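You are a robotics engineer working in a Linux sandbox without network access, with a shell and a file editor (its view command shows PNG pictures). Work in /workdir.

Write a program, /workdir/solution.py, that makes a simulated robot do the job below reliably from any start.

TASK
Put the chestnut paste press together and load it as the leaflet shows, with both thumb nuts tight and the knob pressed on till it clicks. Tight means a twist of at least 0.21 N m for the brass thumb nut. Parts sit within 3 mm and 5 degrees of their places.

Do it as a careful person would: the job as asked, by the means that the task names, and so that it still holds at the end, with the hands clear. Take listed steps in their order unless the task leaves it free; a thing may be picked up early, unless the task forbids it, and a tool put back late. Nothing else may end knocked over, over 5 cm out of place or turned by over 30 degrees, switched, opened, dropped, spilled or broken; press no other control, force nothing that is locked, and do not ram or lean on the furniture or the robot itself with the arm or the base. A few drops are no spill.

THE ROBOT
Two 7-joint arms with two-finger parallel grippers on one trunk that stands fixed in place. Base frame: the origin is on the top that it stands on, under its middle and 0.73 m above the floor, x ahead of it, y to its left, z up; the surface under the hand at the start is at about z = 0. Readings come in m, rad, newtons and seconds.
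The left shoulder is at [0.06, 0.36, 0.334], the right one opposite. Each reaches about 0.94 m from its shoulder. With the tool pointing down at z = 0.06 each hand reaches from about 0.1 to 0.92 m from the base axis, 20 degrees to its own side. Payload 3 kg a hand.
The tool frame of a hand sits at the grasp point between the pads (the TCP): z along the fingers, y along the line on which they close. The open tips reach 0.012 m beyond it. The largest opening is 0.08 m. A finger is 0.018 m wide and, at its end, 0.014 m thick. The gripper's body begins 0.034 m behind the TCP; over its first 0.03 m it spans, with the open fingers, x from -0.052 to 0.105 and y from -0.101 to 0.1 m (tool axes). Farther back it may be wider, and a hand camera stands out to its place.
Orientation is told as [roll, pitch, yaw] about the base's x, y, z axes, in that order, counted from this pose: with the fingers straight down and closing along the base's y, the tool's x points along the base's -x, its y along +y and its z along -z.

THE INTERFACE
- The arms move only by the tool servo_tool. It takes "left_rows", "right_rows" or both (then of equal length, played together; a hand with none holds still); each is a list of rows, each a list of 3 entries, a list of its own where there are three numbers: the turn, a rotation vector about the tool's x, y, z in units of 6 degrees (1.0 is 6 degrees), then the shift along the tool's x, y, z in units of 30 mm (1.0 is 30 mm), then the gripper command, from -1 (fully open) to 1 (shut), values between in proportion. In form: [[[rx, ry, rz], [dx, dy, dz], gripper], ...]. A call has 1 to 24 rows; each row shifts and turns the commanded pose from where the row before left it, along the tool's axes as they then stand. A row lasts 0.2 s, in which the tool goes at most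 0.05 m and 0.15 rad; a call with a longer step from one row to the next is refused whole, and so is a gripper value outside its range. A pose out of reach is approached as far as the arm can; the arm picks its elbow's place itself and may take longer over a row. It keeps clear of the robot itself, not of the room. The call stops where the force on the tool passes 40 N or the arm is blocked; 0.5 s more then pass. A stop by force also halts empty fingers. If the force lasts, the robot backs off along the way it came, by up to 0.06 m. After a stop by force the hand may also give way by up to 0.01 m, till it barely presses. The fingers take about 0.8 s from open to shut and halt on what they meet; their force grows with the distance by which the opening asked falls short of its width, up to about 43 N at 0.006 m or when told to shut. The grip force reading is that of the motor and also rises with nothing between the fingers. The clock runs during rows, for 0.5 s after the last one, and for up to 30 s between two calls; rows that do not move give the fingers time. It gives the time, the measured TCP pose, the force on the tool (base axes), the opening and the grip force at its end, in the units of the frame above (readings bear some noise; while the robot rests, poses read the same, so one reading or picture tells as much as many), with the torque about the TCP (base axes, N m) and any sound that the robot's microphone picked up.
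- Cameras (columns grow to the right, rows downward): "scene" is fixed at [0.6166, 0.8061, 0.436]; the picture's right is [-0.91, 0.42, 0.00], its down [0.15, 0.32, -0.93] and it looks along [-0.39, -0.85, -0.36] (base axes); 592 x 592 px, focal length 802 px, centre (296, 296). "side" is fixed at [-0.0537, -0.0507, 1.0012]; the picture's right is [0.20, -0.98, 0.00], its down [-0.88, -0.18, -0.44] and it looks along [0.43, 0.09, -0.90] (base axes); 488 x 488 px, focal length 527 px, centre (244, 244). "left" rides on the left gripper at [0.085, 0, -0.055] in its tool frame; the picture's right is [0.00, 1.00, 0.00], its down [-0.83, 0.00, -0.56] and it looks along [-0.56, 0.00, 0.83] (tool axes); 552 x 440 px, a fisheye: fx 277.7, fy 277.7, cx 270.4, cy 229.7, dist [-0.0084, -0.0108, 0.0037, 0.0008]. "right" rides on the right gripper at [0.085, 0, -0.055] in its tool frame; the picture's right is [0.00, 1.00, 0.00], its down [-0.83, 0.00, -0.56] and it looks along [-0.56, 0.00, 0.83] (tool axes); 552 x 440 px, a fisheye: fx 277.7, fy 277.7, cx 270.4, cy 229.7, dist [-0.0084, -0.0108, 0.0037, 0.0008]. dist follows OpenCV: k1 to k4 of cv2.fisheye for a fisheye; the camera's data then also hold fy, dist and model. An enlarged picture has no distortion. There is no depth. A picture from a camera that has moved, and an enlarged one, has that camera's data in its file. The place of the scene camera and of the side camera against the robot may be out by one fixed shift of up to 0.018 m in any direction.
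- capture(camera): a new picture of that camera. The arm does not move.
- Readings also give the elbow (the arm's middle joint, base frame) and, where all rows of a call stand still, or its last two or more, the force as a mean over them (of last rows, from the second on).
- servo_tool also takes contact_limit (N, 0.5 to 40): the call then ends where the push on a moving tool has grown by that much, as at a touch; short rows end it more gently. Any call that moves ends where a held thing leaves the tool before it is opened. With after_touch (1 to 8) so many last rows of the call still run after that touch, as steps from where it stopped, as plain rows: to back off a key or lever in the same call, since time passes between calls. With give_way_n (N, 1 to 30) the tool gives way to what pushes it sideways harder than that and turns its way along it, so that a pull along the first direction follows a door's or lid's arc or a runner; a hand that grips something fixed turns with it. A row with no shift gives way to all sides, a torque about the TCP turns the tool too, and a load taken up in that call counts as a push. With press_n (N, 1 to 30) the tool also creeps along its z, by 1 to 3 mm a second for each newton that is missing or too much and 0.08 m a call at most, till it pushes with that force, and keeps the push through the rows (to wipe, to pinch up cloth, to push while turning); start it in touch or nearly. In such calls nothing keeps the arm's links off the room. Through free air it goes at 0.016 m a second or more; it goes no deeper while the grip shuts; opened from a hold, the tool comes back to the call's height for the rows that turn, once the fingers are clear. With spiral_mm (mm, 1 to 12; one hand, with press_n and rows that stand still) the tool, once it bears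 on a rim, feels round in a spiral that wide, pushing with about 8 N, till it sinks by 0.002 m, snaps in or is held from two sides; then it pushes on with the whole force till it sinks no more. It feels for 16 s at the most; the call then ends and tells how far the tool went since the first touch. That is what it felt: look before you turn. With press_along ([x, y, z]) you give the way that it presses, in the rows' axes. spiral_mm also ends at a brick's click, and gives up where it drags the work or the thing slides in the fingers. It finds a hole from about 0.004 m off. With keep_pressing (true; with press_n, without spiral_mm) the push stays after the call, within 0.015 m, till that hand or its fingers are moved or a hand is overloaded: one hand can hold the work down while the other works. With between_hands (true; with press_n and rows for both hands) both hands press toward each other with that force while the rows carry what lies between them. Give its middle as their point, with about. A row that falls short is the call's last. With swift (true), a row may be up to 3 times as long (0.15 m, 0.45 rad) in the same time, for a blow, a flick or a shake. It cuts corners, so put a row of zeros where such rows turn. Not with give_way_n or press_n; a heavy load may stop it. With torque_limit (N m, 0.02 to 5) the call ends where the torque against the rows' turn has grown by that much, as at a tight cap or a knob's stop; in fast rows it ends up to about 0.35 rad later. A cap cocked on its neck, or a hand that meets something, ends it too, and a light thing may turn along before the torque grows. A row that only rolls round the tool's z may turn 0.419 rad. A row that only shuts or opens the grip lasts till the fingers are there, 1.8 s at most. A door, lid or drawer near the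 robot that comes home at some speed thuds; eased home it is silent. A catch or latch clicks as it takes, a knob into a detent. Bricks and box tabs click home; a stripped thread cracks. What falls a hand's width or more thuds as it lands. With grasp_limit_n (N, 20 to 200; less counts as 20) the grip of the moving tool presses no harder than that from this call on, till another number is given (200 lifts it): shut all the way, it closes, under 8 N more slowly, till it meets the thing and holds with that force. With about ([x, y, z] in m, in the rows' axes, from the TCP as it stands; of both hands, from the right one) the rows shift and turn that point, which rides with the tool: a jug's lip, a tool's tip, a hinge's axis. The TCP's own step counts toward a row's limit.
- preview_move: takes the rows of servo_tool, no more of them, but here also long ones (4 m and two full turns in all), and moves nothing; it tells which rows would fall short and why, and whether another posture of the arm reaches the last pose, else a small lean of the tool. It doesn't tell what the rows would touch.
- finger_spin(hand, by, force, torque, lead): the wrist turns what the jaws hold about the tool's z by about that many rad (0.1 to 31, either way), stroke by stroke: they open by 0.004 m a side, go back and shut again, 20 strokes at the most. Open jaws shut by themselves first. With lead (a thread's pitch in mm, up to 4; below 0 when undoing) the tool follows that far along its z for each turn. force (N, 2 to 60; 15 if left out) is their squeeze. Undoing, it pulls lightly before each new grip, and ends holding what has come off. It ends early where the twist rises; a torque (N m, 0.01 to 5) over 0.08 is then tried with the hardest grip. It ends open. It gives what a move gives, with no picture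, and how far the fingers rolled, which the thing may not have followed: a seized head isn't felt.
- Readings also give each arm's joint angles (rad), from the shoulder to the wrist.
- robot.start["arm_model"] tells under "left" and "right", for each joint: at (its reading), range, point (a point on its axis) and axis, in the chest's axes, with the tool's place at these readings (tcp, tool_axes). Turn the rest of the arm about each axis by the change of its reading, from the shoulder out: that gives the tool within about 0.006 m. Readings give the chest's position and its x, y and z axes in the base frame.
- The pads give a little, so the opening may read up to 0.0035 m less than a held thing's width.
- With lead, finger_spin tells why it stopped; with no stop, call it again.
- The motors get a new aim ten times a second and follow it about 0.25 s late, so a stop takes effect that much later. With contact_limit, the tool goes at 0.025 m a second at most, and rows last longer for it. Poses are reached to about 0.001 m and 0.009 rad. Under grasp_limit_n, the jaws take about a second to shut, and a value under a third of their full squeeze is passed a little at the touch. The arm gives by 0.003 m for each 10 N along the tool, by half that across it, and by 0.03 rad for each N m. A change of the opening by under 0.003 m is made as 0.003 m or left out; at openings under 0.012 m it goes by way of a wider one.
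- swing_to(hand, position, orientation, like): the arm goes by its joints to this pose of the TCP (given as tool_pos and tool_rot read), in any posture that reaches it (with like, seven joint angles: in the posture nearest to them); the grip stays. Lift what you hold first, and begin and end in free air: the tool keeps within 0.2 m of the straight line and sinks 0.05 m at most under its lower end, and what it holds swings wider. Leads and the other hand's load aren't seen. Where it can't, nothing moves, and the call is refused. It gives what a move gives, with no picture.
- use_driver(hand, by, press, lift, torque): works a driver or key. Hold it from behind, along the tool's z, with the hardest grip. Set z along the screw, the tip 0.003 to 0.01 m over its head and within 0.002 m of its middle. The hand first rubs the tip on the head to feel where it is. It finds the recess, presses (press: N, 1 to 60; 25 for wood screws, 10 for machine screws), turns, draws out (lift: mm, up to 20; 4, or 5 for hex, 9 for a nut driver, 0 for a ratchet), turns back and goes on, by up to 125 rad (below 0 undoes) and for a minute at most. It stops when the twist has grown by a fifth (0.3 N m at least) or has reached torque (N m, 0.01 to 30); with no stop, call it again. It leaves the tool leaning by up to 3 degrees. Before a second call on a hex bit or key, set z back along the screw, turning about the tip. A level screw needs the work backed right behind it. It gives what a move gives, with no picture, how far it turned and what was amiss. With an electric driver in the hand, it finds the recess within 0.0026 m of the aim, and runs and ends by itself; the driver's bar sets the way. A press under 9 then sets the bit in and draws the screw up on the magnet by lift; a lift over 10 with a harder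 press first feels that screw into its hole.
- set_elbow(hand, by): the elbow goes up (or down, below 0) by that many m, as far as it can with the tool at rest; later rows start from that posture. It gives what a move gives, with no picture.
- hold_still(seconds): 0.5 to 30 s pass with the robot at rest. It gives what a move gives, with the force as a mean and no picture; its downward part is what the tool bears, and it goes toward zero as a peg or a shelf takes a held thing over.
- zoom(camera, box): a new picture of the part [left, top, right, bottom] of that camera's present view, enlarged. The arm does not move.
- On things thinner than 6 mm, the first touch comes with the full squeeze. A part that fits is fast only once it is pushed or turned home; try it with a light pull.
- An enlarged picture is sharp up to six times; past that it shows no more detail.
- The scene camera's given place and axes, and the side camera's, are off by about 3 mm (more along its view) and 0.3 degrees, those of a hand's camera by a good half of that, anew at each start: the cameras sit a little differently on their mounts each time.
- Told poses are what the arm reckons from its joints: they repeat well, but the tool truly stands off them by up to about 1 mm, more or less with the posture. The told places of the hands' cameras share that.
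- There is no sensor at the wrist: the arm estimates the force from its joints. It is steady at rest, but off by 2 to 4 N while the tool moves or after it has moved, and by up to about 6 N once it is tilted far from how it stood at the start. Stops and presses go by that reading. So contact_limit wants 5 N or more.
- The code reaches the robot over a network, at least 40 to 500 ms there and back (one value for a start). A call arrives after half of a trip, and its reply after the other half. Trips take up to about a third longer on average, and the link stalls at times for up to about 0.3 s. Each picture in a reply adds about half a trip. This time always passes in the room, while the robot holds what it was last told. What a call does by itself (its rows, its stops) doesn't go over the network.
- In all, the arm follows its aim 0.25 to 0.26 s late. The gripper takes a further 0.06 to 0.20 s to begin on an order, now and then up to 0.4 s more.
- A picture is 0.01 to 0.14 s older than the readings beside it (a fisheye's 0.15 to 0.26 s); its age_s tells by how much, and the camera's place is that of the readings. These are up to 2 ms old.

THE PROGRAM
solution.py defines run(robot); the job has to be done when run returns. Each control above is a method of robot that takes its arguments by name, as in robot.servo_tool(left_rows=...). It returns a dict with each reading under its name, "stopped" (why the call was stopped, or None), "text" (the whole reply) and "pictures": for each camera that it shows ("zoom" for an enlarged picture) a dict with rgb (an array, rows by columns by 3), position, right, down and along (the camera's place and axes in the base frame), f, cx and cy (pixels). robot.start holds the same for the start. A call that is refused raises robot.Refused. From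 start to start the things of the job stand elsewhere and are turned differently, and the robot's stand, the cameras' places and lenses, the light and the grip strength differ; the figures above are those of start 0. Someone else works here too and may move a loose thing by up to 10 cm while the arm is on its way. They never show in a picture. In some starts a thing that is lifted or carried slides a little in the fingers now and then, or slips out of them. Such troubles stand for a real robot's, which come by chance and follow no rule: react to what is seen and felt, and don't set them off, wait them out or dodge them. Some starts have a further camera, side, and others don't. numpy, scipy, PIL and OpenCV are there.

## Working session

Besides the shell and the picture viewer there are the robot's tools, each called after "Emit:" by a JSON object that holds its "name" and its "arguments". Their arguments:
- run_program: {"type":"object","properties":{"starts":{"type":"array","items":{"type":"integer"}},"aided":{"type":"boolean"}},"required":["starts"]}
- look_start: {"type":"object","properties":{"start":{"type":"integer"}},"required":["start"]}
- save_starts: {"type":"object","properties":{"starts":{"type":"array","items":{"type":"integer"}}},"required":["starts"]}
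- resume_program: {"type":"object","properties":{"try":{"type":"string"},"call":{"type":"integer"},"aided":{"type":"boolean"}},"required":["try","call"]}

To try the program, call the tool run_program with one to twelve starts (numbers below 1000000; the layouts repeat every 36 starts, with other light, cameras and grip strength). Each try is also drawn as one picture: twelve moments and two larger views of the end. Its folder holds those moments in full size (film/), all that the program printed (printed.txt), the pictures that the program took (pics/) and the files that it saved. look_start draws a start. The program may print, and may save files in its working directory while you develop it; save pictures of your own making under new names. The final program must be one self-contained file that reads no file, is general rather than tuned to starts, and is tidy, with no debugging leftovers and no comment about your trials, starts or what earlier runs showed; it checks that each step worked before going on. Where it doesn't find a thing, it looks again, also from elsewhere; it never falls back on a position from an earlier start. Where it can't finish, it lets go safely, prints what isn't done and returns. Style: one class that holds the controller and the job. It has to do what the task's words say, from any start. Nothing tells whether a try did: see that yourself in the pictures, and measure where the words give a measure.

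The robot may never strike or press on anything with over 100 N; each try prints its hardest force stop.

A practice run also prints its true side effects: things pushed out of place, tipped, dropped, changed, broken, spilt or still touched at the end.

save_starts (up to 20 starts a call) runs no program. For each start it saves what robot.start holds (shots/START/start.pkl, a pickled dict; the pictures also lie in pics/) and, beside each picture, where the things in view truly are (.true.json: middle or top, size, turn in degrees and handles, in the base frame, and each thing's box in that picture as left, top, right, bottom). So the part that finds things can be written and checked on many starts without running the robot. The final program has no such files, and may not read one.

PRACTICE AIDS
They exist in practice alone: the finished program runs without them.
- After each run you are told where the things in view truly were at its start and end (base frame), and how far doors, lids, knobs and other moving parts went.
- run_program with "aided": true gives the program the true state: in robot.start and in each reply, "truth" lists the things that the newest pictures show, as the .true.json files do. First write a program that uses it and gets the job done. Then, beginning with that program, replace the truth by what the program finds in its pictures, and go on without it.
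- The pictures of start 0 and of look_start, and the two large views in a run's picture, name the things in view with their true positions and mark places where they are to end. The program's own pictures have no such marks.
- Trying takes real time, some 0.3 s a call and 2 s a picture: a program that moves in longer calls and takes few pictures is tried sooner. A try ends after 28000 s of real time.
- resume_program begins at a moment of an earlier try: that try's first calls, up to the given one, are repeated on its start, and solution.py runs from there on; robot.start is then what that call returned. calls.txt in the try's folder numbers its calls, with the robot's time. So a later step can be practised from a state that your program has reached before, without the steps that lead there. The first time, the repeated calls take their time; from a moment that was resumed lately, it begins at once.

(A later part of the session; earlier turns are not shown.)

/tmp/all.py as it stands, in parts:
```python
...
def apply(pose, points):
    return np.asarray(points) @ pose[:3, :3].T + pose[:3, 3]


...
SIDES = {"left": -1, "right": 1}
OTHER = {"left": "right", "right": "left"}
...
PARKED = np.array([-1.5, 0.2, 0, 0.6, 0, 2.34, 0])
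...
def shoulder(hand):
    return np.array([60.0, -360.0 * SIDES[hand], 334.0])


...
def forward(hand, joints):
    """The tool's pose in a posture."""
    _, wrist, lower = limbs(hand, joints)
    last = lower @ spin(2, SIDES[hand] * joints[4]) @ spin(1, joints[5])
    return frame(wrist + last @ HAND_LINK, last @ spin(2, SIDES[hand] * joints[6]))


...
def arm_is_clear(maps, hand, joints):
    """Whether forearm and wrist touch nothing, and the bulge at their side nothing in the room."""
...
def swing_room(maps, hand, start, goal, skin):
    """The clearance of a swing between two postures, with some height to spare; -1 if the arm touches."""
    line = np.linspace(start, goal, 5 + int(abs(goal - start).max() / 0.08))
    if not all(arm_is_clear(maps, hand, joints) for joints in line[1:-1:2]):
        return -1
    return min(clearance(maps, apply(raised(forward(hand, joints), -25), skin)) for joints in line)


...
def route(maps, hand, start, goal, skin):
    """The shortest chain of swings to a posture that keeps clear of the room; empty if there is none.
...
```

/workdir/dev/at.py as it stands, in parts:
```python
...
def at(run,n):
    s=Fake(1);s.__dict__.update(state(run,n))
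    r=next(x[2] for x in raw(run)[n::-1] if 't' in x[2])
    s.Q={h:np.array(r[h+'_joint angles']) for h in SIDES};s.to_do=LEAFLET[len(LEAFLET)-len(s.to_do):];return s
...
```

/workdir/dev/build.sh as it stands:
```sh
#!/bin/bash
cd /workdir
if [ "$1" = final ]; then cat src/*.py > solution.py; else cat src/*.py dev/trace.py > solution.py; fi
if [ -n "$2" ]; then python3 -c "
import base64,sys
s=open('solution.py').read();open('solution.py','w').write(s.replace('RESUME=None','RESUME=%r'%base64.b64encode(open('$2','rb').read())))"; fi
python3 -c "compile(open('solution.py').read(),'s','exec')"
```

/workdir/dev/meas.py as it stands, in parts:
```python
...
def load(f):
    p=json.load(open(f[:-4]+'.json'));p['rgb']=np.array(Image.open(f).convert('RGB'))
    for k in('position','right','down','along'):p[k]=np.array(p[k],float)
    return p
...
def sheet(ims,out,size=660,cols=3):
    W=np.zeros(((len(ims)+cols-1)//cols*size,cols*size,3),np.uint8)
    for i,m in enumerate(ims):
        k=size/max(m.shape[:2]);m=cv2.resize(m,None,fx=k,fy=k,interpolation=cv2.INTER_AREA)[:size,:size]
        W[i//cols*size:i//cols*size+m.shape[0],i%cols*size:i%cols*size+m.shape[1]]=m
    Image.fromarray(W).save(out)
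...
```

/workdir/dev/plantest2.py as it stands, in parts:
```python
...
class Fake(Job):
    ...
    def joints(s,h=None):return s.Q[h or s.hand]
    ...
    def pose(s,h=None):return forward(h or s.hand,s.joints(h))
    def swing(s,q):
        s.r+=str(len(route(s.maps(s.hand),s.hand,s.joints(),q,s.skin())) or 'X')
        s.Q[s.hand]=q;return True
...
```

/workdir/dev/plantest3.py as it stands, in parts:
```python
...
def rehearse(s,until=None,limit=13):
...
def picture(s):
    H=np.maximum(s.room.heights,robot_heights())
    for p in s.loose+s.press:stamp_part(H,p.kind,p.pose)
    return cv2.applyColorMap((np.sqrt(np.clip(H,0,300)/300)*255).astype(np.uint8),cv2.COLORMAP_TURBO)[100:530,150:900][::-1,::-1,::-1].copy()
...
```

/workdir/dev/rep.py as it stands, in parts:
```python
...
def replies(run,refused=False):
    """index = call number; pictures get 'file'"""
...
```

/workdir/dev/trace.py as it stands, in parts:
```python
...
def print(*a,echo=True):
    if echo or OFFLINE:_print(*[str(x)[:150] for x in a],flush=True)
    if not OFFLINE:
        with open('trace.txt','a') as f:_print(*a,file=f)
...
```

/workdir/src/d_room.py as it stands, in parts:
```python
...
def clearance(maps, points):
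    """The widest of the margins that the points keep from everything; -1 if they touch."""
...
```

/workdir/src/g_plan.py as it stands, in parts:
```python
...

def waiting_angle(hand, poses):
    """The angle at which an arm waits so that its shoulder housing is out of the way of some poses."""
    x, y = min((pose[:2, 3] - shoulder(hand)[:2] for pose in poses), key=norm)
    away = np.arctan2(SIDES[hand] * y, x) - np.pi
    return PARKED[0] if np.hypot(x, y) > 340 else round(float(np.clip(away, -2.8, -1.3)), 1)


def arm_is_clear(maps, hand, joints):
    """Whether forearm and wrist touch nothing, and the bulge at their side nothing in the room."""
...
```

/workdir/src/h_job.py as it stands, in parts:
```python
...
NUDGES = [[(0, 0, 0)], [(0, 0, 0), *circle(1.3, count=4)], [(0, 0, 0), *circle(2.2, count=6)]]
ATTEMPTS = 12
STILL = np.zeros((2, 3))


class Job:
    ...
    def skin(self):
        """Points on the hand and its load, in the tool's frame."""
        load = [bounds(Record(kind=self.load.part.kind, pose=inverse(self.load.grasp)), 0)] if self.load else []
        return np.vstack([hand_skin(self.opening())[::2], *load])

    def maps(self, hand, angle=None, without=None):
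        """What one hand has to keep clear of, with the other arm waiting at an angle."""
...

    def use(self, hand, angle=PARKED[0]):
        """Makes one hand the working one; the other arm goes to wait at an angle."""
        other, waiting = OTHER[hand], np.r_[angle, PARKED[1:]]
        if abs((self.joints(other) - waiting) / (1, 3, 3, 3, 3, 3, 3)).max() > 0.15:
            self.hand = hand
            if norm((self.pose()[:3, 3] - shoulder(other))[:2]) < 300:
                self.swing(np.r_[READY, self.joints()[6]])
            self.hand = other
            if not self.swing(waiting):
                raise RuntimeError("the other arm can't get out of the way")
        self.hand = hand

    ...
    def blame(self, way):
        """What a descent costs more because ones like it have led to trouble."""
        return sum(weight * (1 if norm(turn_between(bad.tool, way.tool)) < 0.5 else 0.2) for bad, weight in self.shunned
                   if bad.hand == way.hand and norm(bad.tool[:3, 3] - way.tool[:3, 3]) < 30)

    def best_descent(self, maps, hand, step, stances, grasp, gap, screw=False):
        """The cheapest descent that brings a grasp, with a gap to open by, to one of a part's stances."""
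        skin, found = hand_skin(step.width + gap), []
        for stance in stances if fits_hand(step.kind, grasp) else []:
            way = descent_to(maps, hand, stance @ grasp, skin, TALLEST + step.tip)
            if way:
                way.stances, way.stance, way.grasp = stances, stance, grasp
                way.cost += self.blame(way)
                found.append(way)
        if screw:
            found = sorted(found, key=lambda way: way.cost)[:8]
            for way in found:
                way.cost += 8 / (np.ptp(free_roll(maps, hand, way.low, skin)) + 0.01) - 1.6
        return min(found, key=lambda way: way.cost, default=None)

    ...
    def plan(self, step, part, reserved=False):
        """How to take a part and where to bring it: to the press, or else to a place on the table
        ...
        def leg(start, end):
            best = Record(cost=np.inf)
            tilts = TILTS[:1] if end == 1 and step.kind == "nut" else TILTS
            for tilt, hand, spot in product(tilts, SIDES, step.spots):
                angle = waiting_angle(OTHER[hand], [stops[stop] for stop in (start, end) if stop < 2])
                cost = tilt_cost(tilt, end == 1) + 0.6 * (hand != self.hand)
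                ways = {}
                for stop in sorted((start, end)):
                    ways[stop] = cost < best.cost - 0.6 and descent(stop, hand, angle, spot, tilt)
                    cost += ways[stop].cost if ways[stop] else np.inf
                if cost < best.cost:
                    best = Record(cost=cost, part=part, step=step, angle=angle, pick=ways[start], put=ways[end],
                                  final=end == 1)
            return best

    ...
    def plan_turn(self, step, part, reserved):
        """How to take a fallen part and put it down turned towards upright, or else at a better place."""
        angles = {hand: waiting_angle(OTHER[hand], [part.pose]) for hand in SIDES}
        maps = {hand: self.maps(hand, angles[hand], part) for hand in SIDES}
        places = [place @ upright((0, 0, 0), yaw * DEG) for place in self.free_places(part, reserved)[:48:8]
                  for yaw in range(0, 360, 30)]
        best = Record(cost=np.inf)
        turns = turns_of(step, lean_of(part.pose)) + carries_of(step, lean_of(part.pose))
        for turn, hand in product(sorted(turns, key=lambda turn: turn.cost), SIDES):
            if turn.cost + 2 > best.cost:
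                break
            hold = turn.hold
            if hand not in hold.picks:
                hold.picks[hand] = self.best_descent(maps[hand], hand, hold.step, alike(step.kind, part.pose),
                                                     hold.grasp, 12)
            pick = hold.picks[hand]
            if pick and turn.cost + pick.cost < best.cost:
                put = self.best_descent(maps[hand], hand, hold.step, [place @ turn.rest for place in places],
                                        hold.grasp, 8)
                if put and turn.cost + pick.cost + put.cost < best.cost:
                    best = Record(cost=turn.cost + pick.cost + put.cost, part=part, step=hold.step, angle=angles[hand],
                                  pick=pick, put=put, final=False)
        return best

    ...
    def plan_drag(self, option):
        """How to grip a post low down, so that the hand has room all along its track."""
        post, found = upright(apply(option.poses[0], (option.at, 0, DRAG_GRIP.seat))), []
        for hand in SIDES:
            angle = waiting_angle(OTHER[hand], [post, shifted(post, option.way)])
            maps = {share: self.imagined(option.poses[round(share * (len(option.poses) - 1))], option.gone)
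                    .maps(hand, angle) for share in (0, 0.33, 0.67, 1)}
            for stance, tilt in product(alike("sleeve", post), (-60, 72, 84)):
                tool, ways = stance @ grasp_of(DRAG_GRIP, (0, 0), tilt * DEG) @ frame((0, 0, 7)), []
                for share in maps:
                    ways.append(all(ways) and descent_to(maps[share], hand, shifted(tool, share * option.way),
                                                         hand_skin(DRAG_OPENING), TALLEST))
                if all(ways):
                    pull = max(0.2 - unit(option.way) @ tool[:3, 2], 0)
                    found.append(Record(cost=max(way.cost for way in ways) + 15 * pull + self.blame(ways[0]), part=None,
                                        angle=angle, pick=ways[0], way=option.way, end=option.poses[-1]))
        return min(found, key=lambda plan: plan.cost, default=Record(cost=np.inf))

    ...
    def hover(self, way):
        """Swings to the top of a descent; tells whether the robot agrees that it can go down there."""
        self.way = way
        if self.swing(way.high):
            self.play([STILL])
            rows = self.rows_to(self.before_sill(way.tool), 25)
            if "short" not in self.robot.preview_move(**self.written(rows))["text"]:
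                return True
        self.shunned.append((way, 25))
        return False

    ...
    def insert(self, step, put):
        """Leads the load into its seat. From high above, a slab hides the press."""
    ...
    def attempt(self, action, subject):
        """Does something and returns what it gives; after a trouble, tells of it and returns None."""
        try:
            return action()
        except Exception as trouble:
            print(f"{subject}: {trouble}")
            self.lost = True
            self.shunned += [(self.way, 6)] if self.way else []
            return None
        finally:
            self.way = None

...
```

```bash
cd /workdir && sed -n 380,422p runs/052_start49/trace.txt | cut -c1-220; sed -n 466,476p runs/052_start49/calls.txt | cut -c1-300; python3 - <<'EOF'
import sys;sys.path.insert(0,'dev')
import pickle
f=open('runs/052_start49/replies.pkl','rb');R=[]
while True:
    try:R.append(pickle.load(f))
    except EOFError:break
R=[x for x in R if not isinstance(x[2],str)]
for x in R[466:474]:print(x[0],{k:v for k,v in x[2].items() if 'joint' in k or k in('stopped',)} , list(x[2].keys())[:5])
EOF
```

```text
#420 804s   . l swing_straight<swing [278.9 140.9 366.5]  w=79.8 F [0.4 0.9 1.8]   
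#421 805s   . l survey<advance [279.1 140.9 366.5]  w=79.8 F [0.3 0.9 1.8]   
#424 809s   . l swing_straight<swing [465.  519.6 602.1]  w=79.8 F [0.3 0.2 1.2]   
#425 811s   . l swing_straight<swing [ 91.5 808.9 747.4]  w=79.8 F [-0.1 -0.7  1.4]   
#426 813s   . r grip<survey [  92.3 -808.3  747.3]  w=80.0 F [-0.2 -0.9  0.5]   
#427 817s   . r swing_straight<swing [ 417.9 -479.4  366.9]  w=80.0 F [-1.6 -1.   0.3]   
#428 818s   . r survey<advance [ 417.9 -479.7  366.9]  w=80.0 F [-1.5 -1.2  0.1]   
#431 820s   . r swing_straight<swing [ 507.6 -177.9  367.4]  w=80.0 F [-1.9 -0.4  0.2]   
#432 821s   . r survey<advance [ 508.3 -179.1  367.2]  w=80.0 F [-1.3  0.8 -0.2]   
#435 824s   . r swing_straight<swing [ 277.7 -139.4  367. ]  w=80.0 F [-0.4 -0.6  0.3]   
#436 825s   . r survey<advance [ 278.2 -139.4  367. ]  w=80.0 F [-0.6 -0.3  0.2]   
#439 851s   . r grip<survey [ 278.2 -139.4  367.1]  w=80.0 F [-0.7 -0.6  0.2]   
#440 854s   . r swing_straight<swing [ 303.6 -602.2  367.4]  w=80.0 F [-0.3  0.9  0.2]   
#441 855s   . r survey<advance [ 303.6 -602.3  367.4]  w=80.0 F [-0.3  1.   0.4]   
#444 859s   . r swing_straight<swing [ 498.2 -329.5  367.5]  w=80.0 F [-1.8 -1.  -0.3]   
#445 860s   . r survey<advance [ 498.2 -329.5  367.5]  w=80.0 F [-1.7 -1.  -0.3]   
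#448 863s   . r swing_straight<swing [428.6 -30.9 367.1]  w=80.0 F [ 0.2 -0.5 -0.1]   
#449 864s   . r survey<advance [429.2 -31.6 367. ]  w=80.0 F [ 0.3 -0.6 -0.2]   
#452 867s   . r swing_straight<swing [ 547.9 -561.9  579.1]  w=80.0 F [-0.1  0.  -0.3]   
#453 870s   . r swing_straight<swing [  91.1 -809.5  747.4]  w=80.0 F [-0.5 -0.8 -0.4]   
#454 871s   . l grip<survey [ 91.8 809.  747.4]  w=79.8 F [-0.3  0.9  0.5]   
#455 875s   . l swing_straight<swing [306.  642.5 366.2]  w=79.8 F [-0.2  0.9  1. ]   
#456 876s   . l survey<advance [305.9 642.9 366.3]  w=79.8 F [-0.1  1.2  1. ]   
#459 879s   . l swing_straight<swing [500.9 329.4 366.9]  w=79.8 F [-0.1  1.6  0.5]   
#460 880s   . l survey<advance [500.9 329.4 366.8]  w=79.8 F [-0.2  1.8  0.8]   
#463 883s   . l swing_straight<swing [432.   31.  366.4]  w=79.8 F [0.2 0.7 1. ]   
#464 884s   . l survey<advance [432.2  31.4 366.5]  w=79.8 F [0.2 0.7 1.1]   
#466 884s SURVEY cpu 75 base [277.5 196.1] 70 bar(242,553):0.69 ring(191,314):0.90 paste(137,10):0.77 bush(476,-3):0.87 nut(392,-89):0.75 nut(333,-31):0.74 knob(540,-61):0.77 piston(261,-134):0.64 sleeve(412,391):0.68 sl
#466 884s rss 693 ===== ring
#466 884s PLAN ring cost 11.5 right tilt 12 pick 5.1 put 3.4  cpu 0
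#467 918s   . l swing_straight<swing [491.8 374.9 565.6]  w=79.8 F [0.2 0.1 1.2]   
#468 920s   . l swing_straight<swing [260.4 566.  720.3]  w=79.8 F [0.1 1.1 0.2]   
#469 923s   . l swing_straight<swing [-23.4 722.6 754.9]  w=79.8 F [-0.5 -0.5  2.1]   
#470 926s   . l swing_straight<swing [-364.2  510.6  746.5]  w=79.8 F [-0.3  0.6  1. ]   
#471 928s   . r grip [  92.2 -808.2  747.1]  w=19.3 F [-1.4 -0.3  0.9]   
#471 928s HOVER refused r [199.6 335.8  16.1] 5.1 [ 1.3  0.5  0.   1.5  0.2  1.1 -1.5] [ 1.2  0.9  0.1  1.5  0.2  0.7 -1.6]
#471 928s rss 693 ===== ring
#471 928s PLAN ring cost 35.9 right tilt 12 pick 30.1 put 3.4  cpu 2
#472 932s   . r grip [  92.2 -808.5  747. ]  w=19.3 F [-1.3 -0.4  0.3]   
#472 932s HOVER refused r [199.6 335.8  16.1] 30.1 [ 1.3  0.5  0.   1.5  0.2  1.1 -1.5] [ 1.2  0.9  0.1  1.5  0.2  0.7 -1.6]
#472 932s rss 693 ===== ring
#472 932s PLAN ring cost 60.9 right tilt 12 pick 55.1 put 3.4  cpu 2
#473 936s   . r grip [  92.3 -808.5  747. ]  w=19.3 F [-1.2 -0.3  0.3]   
466 884.7 s zoom
467 917.6 s swing_to
468 920.5 s swing_to
469 922.9 s swing_to
470 925.5 s swing_to
471 927.7 s servo_tool
472 932.2 s servo_tool
473 936.3 s servo_tool
474 940.4 s servo_tool
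475 944.7 s servo_tool
476 949.3 s servo_tool
zoom {'stopped': None} ['stopped', '1.24 times; it has an f, cx and cy of its own', 'truth', 'pictures']
swing_to {'stopped': None, 'left_joint angles': [-0.033, -0.218, -0.017, 1.676, 0.033, 1.874, 0.126], 'right_joint angles': [-1.353, 0.209, -0.229, 0.59, 0.066, 2.344, -0.031]} ['stopped', 't', 'left_tool_pos', 'left_tool_rot', 'left_contact_force']
swing_to {'stopped': None, 'left_joint angles': [-0.771, -0.504, -0.016, 1.506, -0.007, 2.136, 0.096], 'right_joint angles': [-1.353, 0.209, -0.229, 0.59, 0.066, 2.344, -0.031]} ['stopped', 't', 'left_tool_pos', 'left_tool_rot', 'left_contact_force']
swing_to {'stopped': None, 'left_joint angles': [-1.7, -0.152, -0.077, 1.052, -0.016, 2.239, 0.058], 'right_joint angles': [-1.351, 0.209, -0.229, 0.59, 0.066, 2.344, -0.031]} ['stopped', 't', 'left_tool_pos', 'left_tool_rot', 'left_contact_force']
swing_to {'stopped': None, 'left_joint angles': [-2.686, 0.215, -0.178, 0.581, 0.052, 2.353, -0.019], 'right_joint angles': [-1.351, 0.209, -0.229, 0.59, 0.066, 2.344, -0.031]} ['stopped', 't', 'left_tool_pos', 'left_tool_rot', 'left_contact_force']
servo_tool {'stopped': None, 'left_joint angles': [-2.686, 0.223, -0.178, 0.562, 0.052, 2.361, -0.021], 'right_joint angles': [-1.344, 0.194, -0.227, 0.616, 0.061, 2.334, -0.028], "right joints allow a turn about the tool's z of": [2.094, -3.665]} ['stopped', 't', 'left_tool_pos', 'left_tool_rot', 'left_contact_force']
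servo_tool {'stopped': None, 'left_joint angles': [-2.686, 0.223, -0.178, 0.562, 0.052, 2.361, -0.021], 'right_joint angles': [-1.344, 0.194, -0.227, 0.616, 0.061, 2.334, -0.028], "right joints allow a turn about the tool's z of": [2.094, -3.665]} ['stopped', 't', 'left_tool_pos', 'left_tool_rot', 'left_contact_force']
servo_tool {'stopped': None, 'left_joint angles': [-2.686, 0.223, -0.178, 0.562, 0.052, 2.361, -0.021], 'right_joint angles': [-1.344, 0.194, -0.227, 0.616, 0.061, 2.334, -0.028], "right joints allow a turn about the tool's z of": [2.094, -3.665]} ['stopped', 't', 'left_tool_pos', 'left_tool_rot', 'left_contact_force']
```

```bash
cd /workdir && dev/build.sh && cat src/d_room.py && dev/py <<'EOF'
from plantest3 import *
s=at('052_start49',471)
step=s.to_do[0];part=[p for p in s.loose if p.kind=='ring'][0]
s.shunned=[]
p=s.plan(step,part);print(p.angle,s.Q)
s.hand='right';s.w=19.3
m=s.maps('right');m2=s.maps('right',p.angle,part)
for mm in(m,m2):
  print(swing_room(mm,'right',p.pick.high,p.pick.high,s.skin()),arm_is_clear(mm,'right',p.pick.high),clearance(mm,apply(forward('right',p.pick.high),s.skin())),forward('right',p.pick.high)[:3,3])
  print(len(route(mm,'right',s.Q['right'],p.pick.high,s.skin())))
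EOF
```

```text
# ----------------------------------------------------------------------------------------------
# The room as a map of heights
# ----------------------------------------------------------------------------------------------

CELL = 2
MAP_CORNER = np.array([-300, -1000])
MAP_SIZE = (650, 1000)
MARGINS = (0, 2, 4, 6, 10, 14, 20, 30)
ROBOT_FRONT = 200
UNSEEN_FROM = 650
TALLEST = 280
HOLDER_TOP = 14
IDLE_ARM_TOPS = (420, 700)
LEAFLET_SLOPE = 1.65
SILL_DEPTH = 62
SILL_LEVELS = (205, 275)
CELLS = np.moveaxis(np.indices(MAP_SIZE + (1,)), 0, -1)[:, :, 0] * CELL + (*(MAP_CORNER + CELL / 2), 0)


def cell_middles(z):
    return CELLS + (0, 0, z)


def distances(mask):
    return CELL * cv2.distanceTransform((~mask).astype(np.uint8), cv2.DIST_L2, 5).clip(0, sum(MAP_SIZE))


def grown(mask, margin):
    return distances(mask) <= margin


def cell_of(points):
    index = ((points[..., :2] - MAP_CORNER) // CELL).astype(int)
    return np.clip(index[..., 0], 0, MAP_SIZE[0] - 1), np.clip(index[..., 1], 0, MAP_SIZE[1] - 1)


def stamp(heights, outline, top):
    """Raises the map to top within the convex hull of some points."""
    corners = np.round(((outline[:, :2] - MAP_CORNER) / CELL - 0.5)[:, ::-1] * 16).astype(np.int32)
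    patch = cv2.fillConvexPoly(np.zeros(MAP_SIZE, np.uint8), cv2.convexHull(corners), 1, shift=4)
    np.maximum(heights, top, out=heights, where=patch > 0)


def stamp_part(heights, kind, pose):
    form = SHAPES[kind]
    if lean_of(pose) > FALLEN:
        stamp(heights, corners_of(kind, pose), corners_of(kind, pose)[:, 2].max())
    if form.slab:
        a, b, _, top = form.slab
        corners = apply(pose, [(x, y, top) for x in (-a, a) for y in (-b, b)])
        stamp(heights, corners, corners[:, 2].max())
    for x, outline in form.lathes:
        for radius, z in outline:
            rim = apply(pose, circle(radius, z, x))
            stamp(heights, rim, rim[:, 2].max())


@lru_cache(None)
def robot_heights():
    """The robot's feet and the leaning pole between them, with the room that they are to be left."""
    heights = np.zeros(MAP_SIZE, np.float32)
    stamp(heights, circle(55), 62)
    stamp(heights, np.vstack([circle(12, 0, x, y) for x in (-88, 62) for y in (-18, 18)]), 110)
    for x, _, z in np.linspace(*POLE, 25):
        stamp(heights, np.vstack([circle(34, 0, x), circle(34, 0, -200)]), z + 25)
    for hand in SIDES:
        x, y, _ = shoulder(hand)
        stamp(heights, np.vstack([circle(90, 0, x, y), circle(100, 0, x - 70, y)]), 140)
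        stamp(heights, circle(90, 0, x, y), 400)
    return heights


def stamp_idle_arm(heights, hand, angle):
    """The shoulder housing and the upper arm of an arm that waits with its first joint at an angle."""
    x, y, _ = shoulder(hand)
    dx, dy, _ = spin(2, SIDES[hand] * angle) @ (0, 62, 0)
    stamp(heights, np.vstack([circle(92, 0, x + dx, y + dy), circle(92, 0, x - dx, y - dy)]), IDLE_ARM_TOPS[0])
    stamp(heights, circle(90, 0, x, y), IDLE_ARM_TOPS[1])


def widened(heights, margin):
    return cv2.dilate(heights, cv2.getStructuringElement(cv2.MORPH_ELLIPSE, (2 * (margin // CELL) + 1,) * 2))


def maps_of(heights, brink):
    """The map grown sideways: by each of the margins for the hand, and by the forearm's radius.
    From the brink on, a window sill overhangs the table; only the hand may pass under it."""
    hand = [np.maximum(heights, robot_heights())]
    for more in np.diff(MARGINS):
        hand.append(widened(hand[-1], more))
    solid = np.maximum(heights, np.float32(SILL_LEVELS[1]) * (CELLS[..., 0] > brink))
    return Record(hand=np.array(hand), arm=widened(widened(solid, 24), 24), brink=brink)


def clearance(maps, points):
    """The widest of the margins that the points keep from everything; -1 if they touch."""
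    i, j = cell_of(points)
    x, _, z = points.T
    to_sill = maps.brink - x[(z > SILL_LEVELS[0]) & (z < SILL_LEVELS[1])].max(initial=0)
    kept = int(((maps.hand[:, i, j] < z).all(1) & (MARGINS < to_sill)).sum())
    return MARGINS[kept - 1] if kept else -1


def way_out(brink, points):
    """The shift that brings points out from under the sill."""
    return np.array([min(brink - 15 - points[:, 0].max(), 0), 0, 0])
-2.8 {'left': array([-2.69,  0.22, -0.18,  0.56,  0.05,  2.36, -0.02]), 'right': array([-1.34,  0.19, -0.23,  0.62,  0.06,  2.33, -0.03])}
-1 True -1 [199.64 335.84 282.5 ]
0
4 True 4 [199.64 335.84 282.5 ]
2
```

```bash
cd /workdir && python3 - <<'EOF'
import pickle,glob,collections
import numpy as np
D=collections.defaultdict(list)
for d in sorted(glob.glob('runs/04[4-9]*')+glob.glob('runs/05[0-2]*')):
    try:f=open(d+'/replies.pkl','rb')
    except:continue
    while True:
        try:n,kw,r=pickle.load(f)
        except Exception:break
        if n=='swing_to' and isinstance(r,dict) and abs(kw['like'][3]-.6)<1e-6 and abs(kw['like'][1]-.2)<1e-6:
            D[kw['hand'],round(kw['like'][0],2)].append(r[kw['hand']+'_joint angles'][0])
for k in sorted(D):print(k,len(D[k]),np.percentile(D[k],(0,10,50,90,100)).round(2))
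EOF
```

```text
('left', -2.8) 84 [-2.76 -2.73 -2.64 -2.57 -2.56]
('left', -2.7) 10 [-2.66 -2.64 -2.58 -2.53 -2.48]
('left', -2.6) 20 [-2.55 -2.54 -2.46 -2.4  -2.39]
('left', -2.5) 16 [-2.48 -2.44 -2.41 -2.31 -2.28]
('left', -2.4) 20 [-2.43 -2.39 -2.31 -2.2  -2.18]
('left', -2.3) 13 [-2.33 -2.3  -2.24 -2.15 -2.14]
('left', -2.2) 1 [-2.13 -2.13 -2.13 -2.13 -2.13]
('left', -2.1) 9 [-2.09 -2.08 -2.04 -2.   -1.94]
('left', -2.0) 4 [-2.12 -2.1  -2.01 -1.94 -1.92]
('left', -1.9) 3 [-1.87 -1.85 -1.79 -1.73 -1.71]
('left', -1.8) 6 [-1.73 -1.72 -1.68 -1.6  -1.57]
('left', -1.7) 5 [-1.58 -1.57 -1.53 -1.51 -1.5 ]
('left', -1.6) 2 [-1.5 -1.5 -1.5 -1.5 -1.5]
('left', -1.5) 339 [-1.68 -1.59 -1.42 -1.34 -1.31]
('left', -1.3) 2 [-1.27 -1.26 -1.23 -1.2  -1.19]
('right', -2.8) 43 [-2.74 -2.73 -2.68 -2.61 -2.57]
('right', -2.7) 7 [-2.65 -2.63 -2.56 -2.51 -2.49]
('right', -2.6) 8 [-2.57 -2.57 -2.56 -2.53 -2.52]
('right', -2.5) 6 [-2.48 -2.46 -2.38 -2.27 -2.27]
('right', -2.4) 9 [-2.42 -2.37 -2.34 -2.23 -2.22]
('right', -2.3) 8 [-2.26 -2.25 -2.19 -2.12 -2.12]
('right', -2.2) 14 [-2.25 -2.2  -2.13 -2.05 -2.02]
('right', -2.1) 5 [-2.09 -2.09 -2.04 -1.94 -1.88]
('right', -2.0) 8 [-1.93 -1.93 -1.89 -1.84 -1.83]
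('right', -1.9) 6 [-1.81 -1.8  -1.76 -1.74 -1.72]
('right', -1.8) 1 [-1.75 -1.75 -1.75 -1.75 -1.75]
('right', -1.7) 5 [-1.85 -1.77 -1.61 -1.57 -1.56]
('right', -1.6) 12 [-1.6  -1.59 -1.56 -1.47 -1.47]
('right', -1.5) 368 [-1.69 -1.56 -1.42 -1.33 -1.31]
('right', -1.4) 1 [-1.3 -1.3 -1.3 -1.3 -1.3]
('right', -1.3) 3 [-1.21 -1.21 -1.21 -1.2  -1.2 ]
```

```bash
cd /workdir && dev/e <<'EOF'
sub('G','''def waiting_angle(hand, poses):
    """The angle at which an arm waits so that its shoulder housing is out of the way of some poses."""
    x, y = min((pose[:2, 3] - shoulder(hand)[:2] for pose in poses), key=norm)
    away = np.arctan2(SIDES[hand] * y, x) - np.pi
    return PARKED[0] if np.hypot(x, y) > 340 else round(float(np.clip(away, -2.8, -1.3)), 1)


''','')
sub('H','''    def use(self, hand, angle=PARKED[0]):
        """Makes one hand the working one; the other arm goes to wait at an angle."""
        other, waiting = OTHER[hand], np.r_[angle, PARKED[1:]]
        if abs((self.joints(other) - waiting) / (1, 3, 3, 3, 3, 3, 3)).max() > 0.15:
''','''    def waits(self, hand, angle):
        return abs((self.joints(hand) - np.r_[angle, PARKED[1:]]) / (1, 2, 2, 2, 2, 2, 2)).max() < 0.25

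    def waiting_angle(self, hand, poses):
        """The angle at which an arm waits so that its shoulder housing is out of the way of some poses."""
        x, y = min((pose[:2, 3] - shoulder(hand)[:2] for pose in poses), key=norm)
        away = np.arctan2(SIDES[hand] * y, x) - np.pi
        angle = PARKED[0] if np.hypot(x, y) > 340 else round(float(np.clip(away, -2.8, -1.3)), 1)
        return self.joints(hand)[0] if self.waits(hand, angle) else angle

    def use(self, hand, angle=PARKED[0]):
        """Makes one hand the working one; the other arm goes to wait at an angle."""
        other = OTHER[hand]
        if not self.waits(other, angle):
''')
sub('H','if not self.swing(waiting):','if not self.swing(np.r_[angle, PARKED[1:]]):')
sub('H','angle = waiting_angle(OTHER[hand], [stops','angle = self.waiting_angle(OTHER[hand], [stops')
sub('H','{hand: waiting_angle(','{hand: self.waiting_angle(')
sub('H','angle = waiting_angle(OTHER[hand], [post','angle = self.waiting_angle(OTHER[hand], [post')
sub('H','''            if way:
                way.stances,''','''            if way and self.blame(way) < 2 * REFUSED:
                way.stances,''')
sub('H','self.shunned.append((way, 25))','self.shunned.append((way, REFUSED))')
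sub('H','[(self.way, 6)] if','[(self.way, TROUBLED)] if')
sub('H','ATTEMPTS = 12\n','ATTEMPTS = 12\nREFUSED, TROUBLED = 25, 6\n')
EOF
cat dev/plantest2.py | head -60; dev/py <<'EOF'
from plantest3 import *
s=at('052_start49',471)
step=s.to_do[0];part=[p for p in s.loose if p.kind=='ring'][0]
s.shunned=[]
p=s.plan(step,part);print(p.cost)
rehearse(s,until='barrel')
s=at('052_start49',228)
sheet([picture(s),picture(at('052_start49',471))],(750,430),1)
EOF
```

```text
# offline: true layouts -> plan all steps and routes
import sys;sys.path.insert(0,'/workdir/dev')
from lib import *
exec(open('/workdir/src/h_job.py').read())
class Fake(Job):
    def __init__(s,st):
        T=layout(st);s.doubts=[];s.troubles=0;s.fresh=False;s.fallen=set();s.w=80;s.shunned=[];s.way=None;s.hand='left';s.load=None;s.to_do=list(LEAFLET);s.Q={h:PARKED for h in SIDES};s.r=''
        B=[Record(kind=NAMES[t['name']],pose=tpose(t)) for t in T if t['name'] in NAMES];s.press=[b for b in B if b.kind=='base'];s.loose=[b for b in B if b.kind!='base'];s.press[0].pose=levelled(s.press[0].pose);s.unseen=None
        H=np.zeros(MAP_SIZE,np.float32);stamp(H,np.array([(x,y) for x in(710,990) for y in(-990,990)]),2000)
        L=[t for t in T if t['name']=='press leaflet'];c=np.array(L[0]['centre'])*1000 if L else np.array([590,s.press[0].pose[1,3]+30,0])
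        for k in range(0,170,5):stamp(H,np.array([(x,c[1]+y) for x in(c[0]-96+k-8,900) for y in(-215,215)]),min(8+k*1.65,280))
        bare=H==0
        for b in B:
            if b.kind in('shelf','bar','sleeve'):bare&=~footprint(b,25)
        s.room=Record(heights=H,bare=bare,brink=651,holders=np.zeros(MAP_SIZE,bool))
    def joints(s,h=None):return s.Q[h or s.hand]
    def opening(s,h=None):return s.w
    def pose(s,h=None):return forward(h or s.hand,s.joints(h))
    def swing(s,q):
        s.r+=str(len(route(s.maps(s.hand),s.hand,s.joints(),q,s.skin())) or 'X')
        s.Q[s.hand]=q;return True
if __name__=='__main__':
  for st in map(int,sys.argv[1:]):
    s=Fake(st);t0=time.time();print(st,end=': ')
    for step in LEAFLET:
        for k in range(3):
            p=min((s.plan(step,part) for part in s.loose if part.kind==step.kind),key=lambda p:p.cost)
            if p.cost==np.inf:print(step.kind,'NONE',end=', ');part=next(q for q in s.loose if q.kind==step.kind);s.loose=[q for q in s.loose if q is not part];break
            h=p.pick.hand;part=p.part;s.r='';s.w=step.width+12;s.load=None;s.use(h,p.angle);s.swing(p.pick.high);s.loose=[q for q in s.loose if q is not part]
            s.load=Record(part=part,grasp=p.put.grasp);s.swing(p.put.high);s.load=None
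            if p.cost>13 or 'X' in s.r:print(f"{step.kind} {h[0]}{lean_of(p.pick.tool@frame(rotation=FINGERS_DOWN))/DEG:.0f} {p.pick.cost:.0f}+{p.put.cost:.0f}{'' if p.final else 'R'} [{s.r}]",end=', ')
            if p.final:break
            part.pose=p.put.stance;s.loose.append(part)
        part.pose=s.seat_of(step);s.press.append(part);s.to_do.pop(0)
    print('%.0fs'%(time.time()-t0),flush=True)
22.45539119285334
ring r24 4+1R [21], Traceback (most recent call last):
  File "/tmp/snipBEeG.py", line 9, in <module>
    sheet([picture(s),picture(at('052_start49',471))],(750,430),1)
    ~~~~~^^^^^^^^^^^^^^^^^^^^^^^^^^^^^^^^^^^^^^^^^^^^^^^^^^^^^^^^^
  File "/workdir/dev/lib.py", line 31, in sheet
    W=np.zeros(((len(ims)+cols-1)//cols*size,cols*size,3),np.uint8)
TypeError: 'tuple' object cannot be interpreted as an integer
```

Emit:
{"name": "run_program", "arguments": {"starts": [49,52,55,72], "aided": true}}

```text
start 49: the program ran to its end; ended at 1771 s after 1015 calls; force stops 0; side effects: none; picture: runs/054_start49/film.png
truly, at the start (base frame, m): press base middle [0.306, 0.28, 0.089], turned -90.0 degrees; catch cup middle [0.173, 0.17, 0.01], turned -58.0 degrees; barrel shelf middle [0.215, 0.472, 0.019], turned -18.0 degrees; perforated die middle [0.277, 0.057, 0.015], turned 89.0 degrees; red seal ring middle [0.19, 0.314, 0.004], turned -128.0 degrees; clear barrel middle [0.43, 0.221, 0.025], turned 54.0 degrees; chestnut paste roll middle [0.135, 0.009, 0.018], turned -144.0 degrees; piston middle [0.259, -0.135, 0.043], turned -142.0 degrees; long sleeve middle [0.41, 0.392, 0.053], turned -90.0 degrees; long sleeve middle [0.41, 0.336, 0.053], turned -90.0 degrees; top bar middle [0.241, 0.553, 0.02], turned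 -18.0 degrees; guide bush middle [0.475, -0.003, 0.009], turned -149.0 degrees; brass thumb nut middle [0.342, 0.127, 0.007], turned 104.0 degrees; brass thumb nut middle [0.332, -0.031, 0.007], turned -48.0 degrees; round knob middle [0.27, 0.139, 0.013], turned 97.0 degrees; paste board middle [0.406, 0.115, 0.002], turned -90.0 degrees
truly, at the end (base frame, m): press base middle [0.278, 0.197, 0.089], turned -110.0 degrees; catch cup middle [0.278, 0.198, 0.028], turned 171.0 degrees; barrel shelf middle [0.278, 0.198, 0.066], turned 69.0 degrees; perforated die middle [0.279, 0.198, 0.077], turned -2.0 degrees; red seal ring middle [0.278, 0.198, 0.081], turned -133.0 degrees; clear barrel middle [0.278, 0.198, 0.11], turned 14.0 degrees; chestnut paste roll middle [0.278, 0.199, 0.109], turned 126.0 degrees; piston middle [0.278, 0.198, 0.169], turned -123.0 degrees; long sleeve middle [0.299, 0.255, 0.111], turned -81.0 degrees; long sleeve middle [0.256, 0.139, 0.111], turned -99.0 degrees; top bar middle [0.277, 0.197, 0.157], turned -110.0 degrees; guide bush middle [0.278, 0.198, 0.161], turned -128.0 degrees; brass thumb nut middle [0.256, 0.139, 0.169], turned 100.0 degrees; brass thumb nut middle [0.299, 0.255, 0.169], turned -72.0 degrees; round knob middle [0.278, 0.198, 0.215], turned 155.0 degrees
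truly, parts that move: window sash turns from 0 (shut) to 80 (open) degrees: 0 at the start, 0 to 0 on the way, 0 at the end

start 52: the program ran to its end; ended at 1833 s after 925 calls; force stops 0; side effects: none; picture: runs/054_start52/film.png
truly, at the start (base frame, m): press base middle [0.293, 0.149, 0.089], turned -92.0 degrees; catch cup middle [0.079, 0.068, 0.01], turned -178.0 degrees; barrel shelf middle [0.275, 0.346, 0.019], turned -4.0 degrees; perforated die middle [0.34, -0.158, 0.015], turned 108.0 degrees; red seal ring middle [0.601, -0.203, 0.004], turned -170.0 degrees; clear barrel middle [0.155, 0.123, 0.025], turned -86.0 degrees; chestnut paste roll middle [0.421, 0.191, 0.018], turned -95.0 degrees; piston middle [0.409, 0.097, 0.043], turned -39.0 degrees; long sleeve middle [0.418, 0.372, 0.053], turned -93.0 degrees; long sleeve middle [0.415, 0.316, 0.053], turned -93.0 degrees; top bar middle [0.281, 0.431, 0.02], turned -4.0 degrees; guide bush middle [0.197, -0.28, 0.009], turned 96.0 degrees; brass thumb nut middle [0.261, -0.048, 0.007], turned 120.0 degrees; brass thumb nut middle [0.335, -0.055, 0.007], turned -105.0 degrees; round knob middle [0.583, -0.13, 0.013], turned -179.0 degrees; peg block middle [0.417, 0.344, 0.015], turned -93.0 degrees
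truly, at the end (base frame, m): press base middle [0.293, 0.149, 0.089], turned -92.0 degrees; catch cup middle [0.293, 0.148, 0.028], turned 144.0 degrees; barrel shelf middle [0.196, 0.144, 0.014], turned -109.0 degrees; perforated die middle [0.34, -0.158, 0.015], turned 108.0 degrees; red seal ring middle [0.601, -0.203, 0.004], turned -170.0 degrees; clear barrel middle [0.509, -0.21, 0.025], turned -171.0 degrees; chestnut paste roll middle [0.421, 0.191, 0.018], turned -95.0 degrees; piston middle [0.409, 0.097, 0.043], turned -39.0 degrees; long sleeve middle [0.418, 0.372, 0.053], turned -93.0 degrees; long sleeve middle [0.415, 0.316, 0.053], turned -93.0 degrees; top bar middle [0.281, 0.431, 0.02], turned -4.0 degrees; guide bush middle [0.197, -0.28, 0.009], turned 96.0 degrees; brass thumb nut middle [0.261, -0.048, 0.007], turned 120.0 degrees; brass thumb nut middle [0.335, -0.055, 0.007], turned -105.0 degrees; round knob middle [0.583, -0.13, 0.013], turned -179.0 degrees
truly, parts that move: window handle turns from 0 (shut) to 90 (open) degrees: 0 at the start, 0 to 0 on the way, 0 at the end
cup: it has slipped out of the fingers
shelf: it has slipped out of the fingers
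shelf: the shelf is not where it was
shelf: the fingers did not close on it
shelf: the fingers did not close on it
shelf: the fingers did not close on it
shelf: the fingers did not close on it
shelf: the fingers did not close on it
shelf: the fingers did not close on it
shelf: the fingers did not close on it
shelf: the fingers did not close on it
shelf: the fingers did not close on it
shelf: the fingers did not close on it
Not done: shelf, die, ring, barrel, paste, piston, sleeve, sleeve, bar, bush, nut, nut, knob

start 55: the program ran to its end; ended at 2846 s after 1566 calls; force stops 0; side effects: none; picture: runs/054_start55/film.png
truly, at the start (base frame, m): press base middle [0.277, 0.014, 0.089], turned -91.0 degrees; catch cup middle [0.103, 0.037, 0.01], turned 74.0 degrees; barrel shelf middle [0.244, 0.232, 0.019], turned -5.0 degrees; perforated die middle [0.159, -0.252, 0.015], turned 8.0 degrees; red seal ring middle [0.419, -0.041, 0.004], turned -49.0 degrees; clear barrel middle [0.282, -0.276, 0.025], turned 100.0 degrees; chestnut paste roll middle [0.353, -0.33, 0.018], turned -60.0 degrees; piston middle [0.55, -0.212, 0.043], turned -137.0 degrees; long sleeve middle [0.414, 0.182, 0.053], turned -77.0 degrees; long sleeve middle [0.427, 0.127, 0.053], turned -77.0 degrees; top bar middle [0.251, 0.317, 0.02], turned -5.0 degrees; guide bush middle [0.446, -0.379, 0.009], turned 120.0 degrees; brass thumb nut middle [0.253, -0.336, 0.007], turned 11.0 degrees; brass thumb nut middle [0.299, -0.414, 0.007], turned -85.0 degrees; round knob middle [0.407, -0.24, 0.013], turned 131.0 degrees; press leaflet middle [0.59, 0.069, 0.133], turned -88.0 degrees
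truly, at the end (base frame, m): press base middle [0.277, 0.015, 0.089], turned -91.0 degrees; catch cup middle [0.277, 0.015, 0.028], turned 72.0 degrees; barrel shelf middle [0.278, 0.014, 0.066], turned 89.0 degrees; perforated die middle [0.278, 0.013, 0.077], turned -2.0 degrees; red seal ring middle [0.278, 0.013, 0.081], turned 113.0 degrees; clear barrel middle [0.279, 0.013, 0.11], turned -174.0 degrees; chestnut paste roll middle [0.278, 0.013, 0.109], turned -55.0 degrees; piston middle [0.278, 0.013, 0.169], turned -120.0 degrees; long sleeve middle [0.276, -0.047, 0.111], turned -73.0 degrees; long sleeve middle [0.278, 0.076, 0.111], turned -72.0 degrees; top bar middle [0.278, 0.014, 0.157], turned 89.0 degrees; guide bush middle [0.279, 0.013, 0.161], turned -76.0 degrees; brass thumb nut middle [0.276, -0.047, 0.169], turned 71.0 degrees; brass thumb nut middle [0.278, 0.077, 0.169], turned -47.0 degrees; round knob middle [0.278, 0.013, 0.215], turned 89.0 degrees
truly, parts that move: window sash turns from 0 (shut) to 80 (open) degrees: 0 at the start, 0 to 0 on the way, 0 at the end
cup: the cup is not where it was
die: the arm fell short of its aim
ring: it does not sit right in the fingers
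barrel: it has slipped out of the fingers
barrel: the barrel is not where it was
barrel: the barrel is not where it was
barrel: it has slipped out of the fingers
piston: it has slipped out of the fingers
nut: it has slipped out of the fingers
nut: it has slipped out of the fingers

start 72: the program ran to its end; ended at 1455 s after 918 calls; force stops 0; side effects: none; picture: runs/054_start72/film.png
truly, at the start (base frame, m): press base middle [0.181, 0.006, 0.089], turned 140.0 degrees; catch cup middle [0.152, -0.158, 0.01], turned -56.0 degrees; barrel shelf middle [0.269, 0.281, 0.019], turned -13.0 degrees; perforated die middle [0.302, 0.167, 0.015], turned 177.0 degrees; red seal ring middle [0.314, -0.142, 0.004], turned -94.0 degrees; clear barrel middle [0.398, 0.026, 0.025], turned 164.0 degrees; chestnut paste roll middle [0.417, 0.106, 0.018], turned 11.0 degrees; piston middle [0.206, -0.3, 0.043], turned 98.0 degrees; long sleeve middle [0.446, 0.323, 0.053], turned -121.0 degrees; long sleeve middle [0.418, 0.275, 0.053], turned -121.0 degrees; top bar middle [0.289, 0.365, 0.02], turned -13.0 degrees; guide bush middle [0.433, -0.175, 0.009], turned 98.0 degrees; brass thumb nut middle [0.38, -0.273, 0.007], turned 87.0 degrees; brass thumb nut middle [0.425, -0.343, 0.007], turned -160.0 degrees; round knob middle [0.461, -0.23, 0.013], turned -99.0 degrees; press leaflet middle [0.595, 0.109, 0.133], turned -88.0 degrees
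truly, at the end (base frame, m): press base middle [0.181, 0.006, 0.089], turned 140.0 degrees; catch cup middle [0.182, 0.006, 0.028], turned -116.0 degrees; barrel shelf middle [0.182, 0.005, 0.066], turned -40.0 degrees; perforated die middle [0.182, 0.004, 0.077], turned -132.0 degrees; red seal ring middle [0.182, 0.005, 0.081], turned -108.0 degrees; clear barrel middle [0.181, 0.004, 0.11], turned -24.0 degrees; chestnut paste roll middle [0.182, 0.004, 0.109], turned -18.0 degrees; piston middle [0.181, 0.005, 0.169], turned 120.0 degrees; long sleeve middle [0.229, -0.033, 0.111], turned -160.0 degrees; long sleeve middle [0.134, 0.045, 0.111], turned -50.0 degrees; top bar middle [0.181, 0.006, 0.157], turned 141.0 degrees; guide bush middle [0.181, 0.005, 0.161], turned 51.0 degrees; brass thumb nut middle [0.229, -0.034, 0.169], turned -12.0 degrees; brass thumb nut middle [0.133, 0.045, 0.169], turned -180.0 degrees; round knob middle [0.181, 0.005, 0.215], turned -77.0 degrees
ring: it does not sit right in the fingers
barrel: it has slipped out of the fingers
piston: it has shifted in the fingers
```

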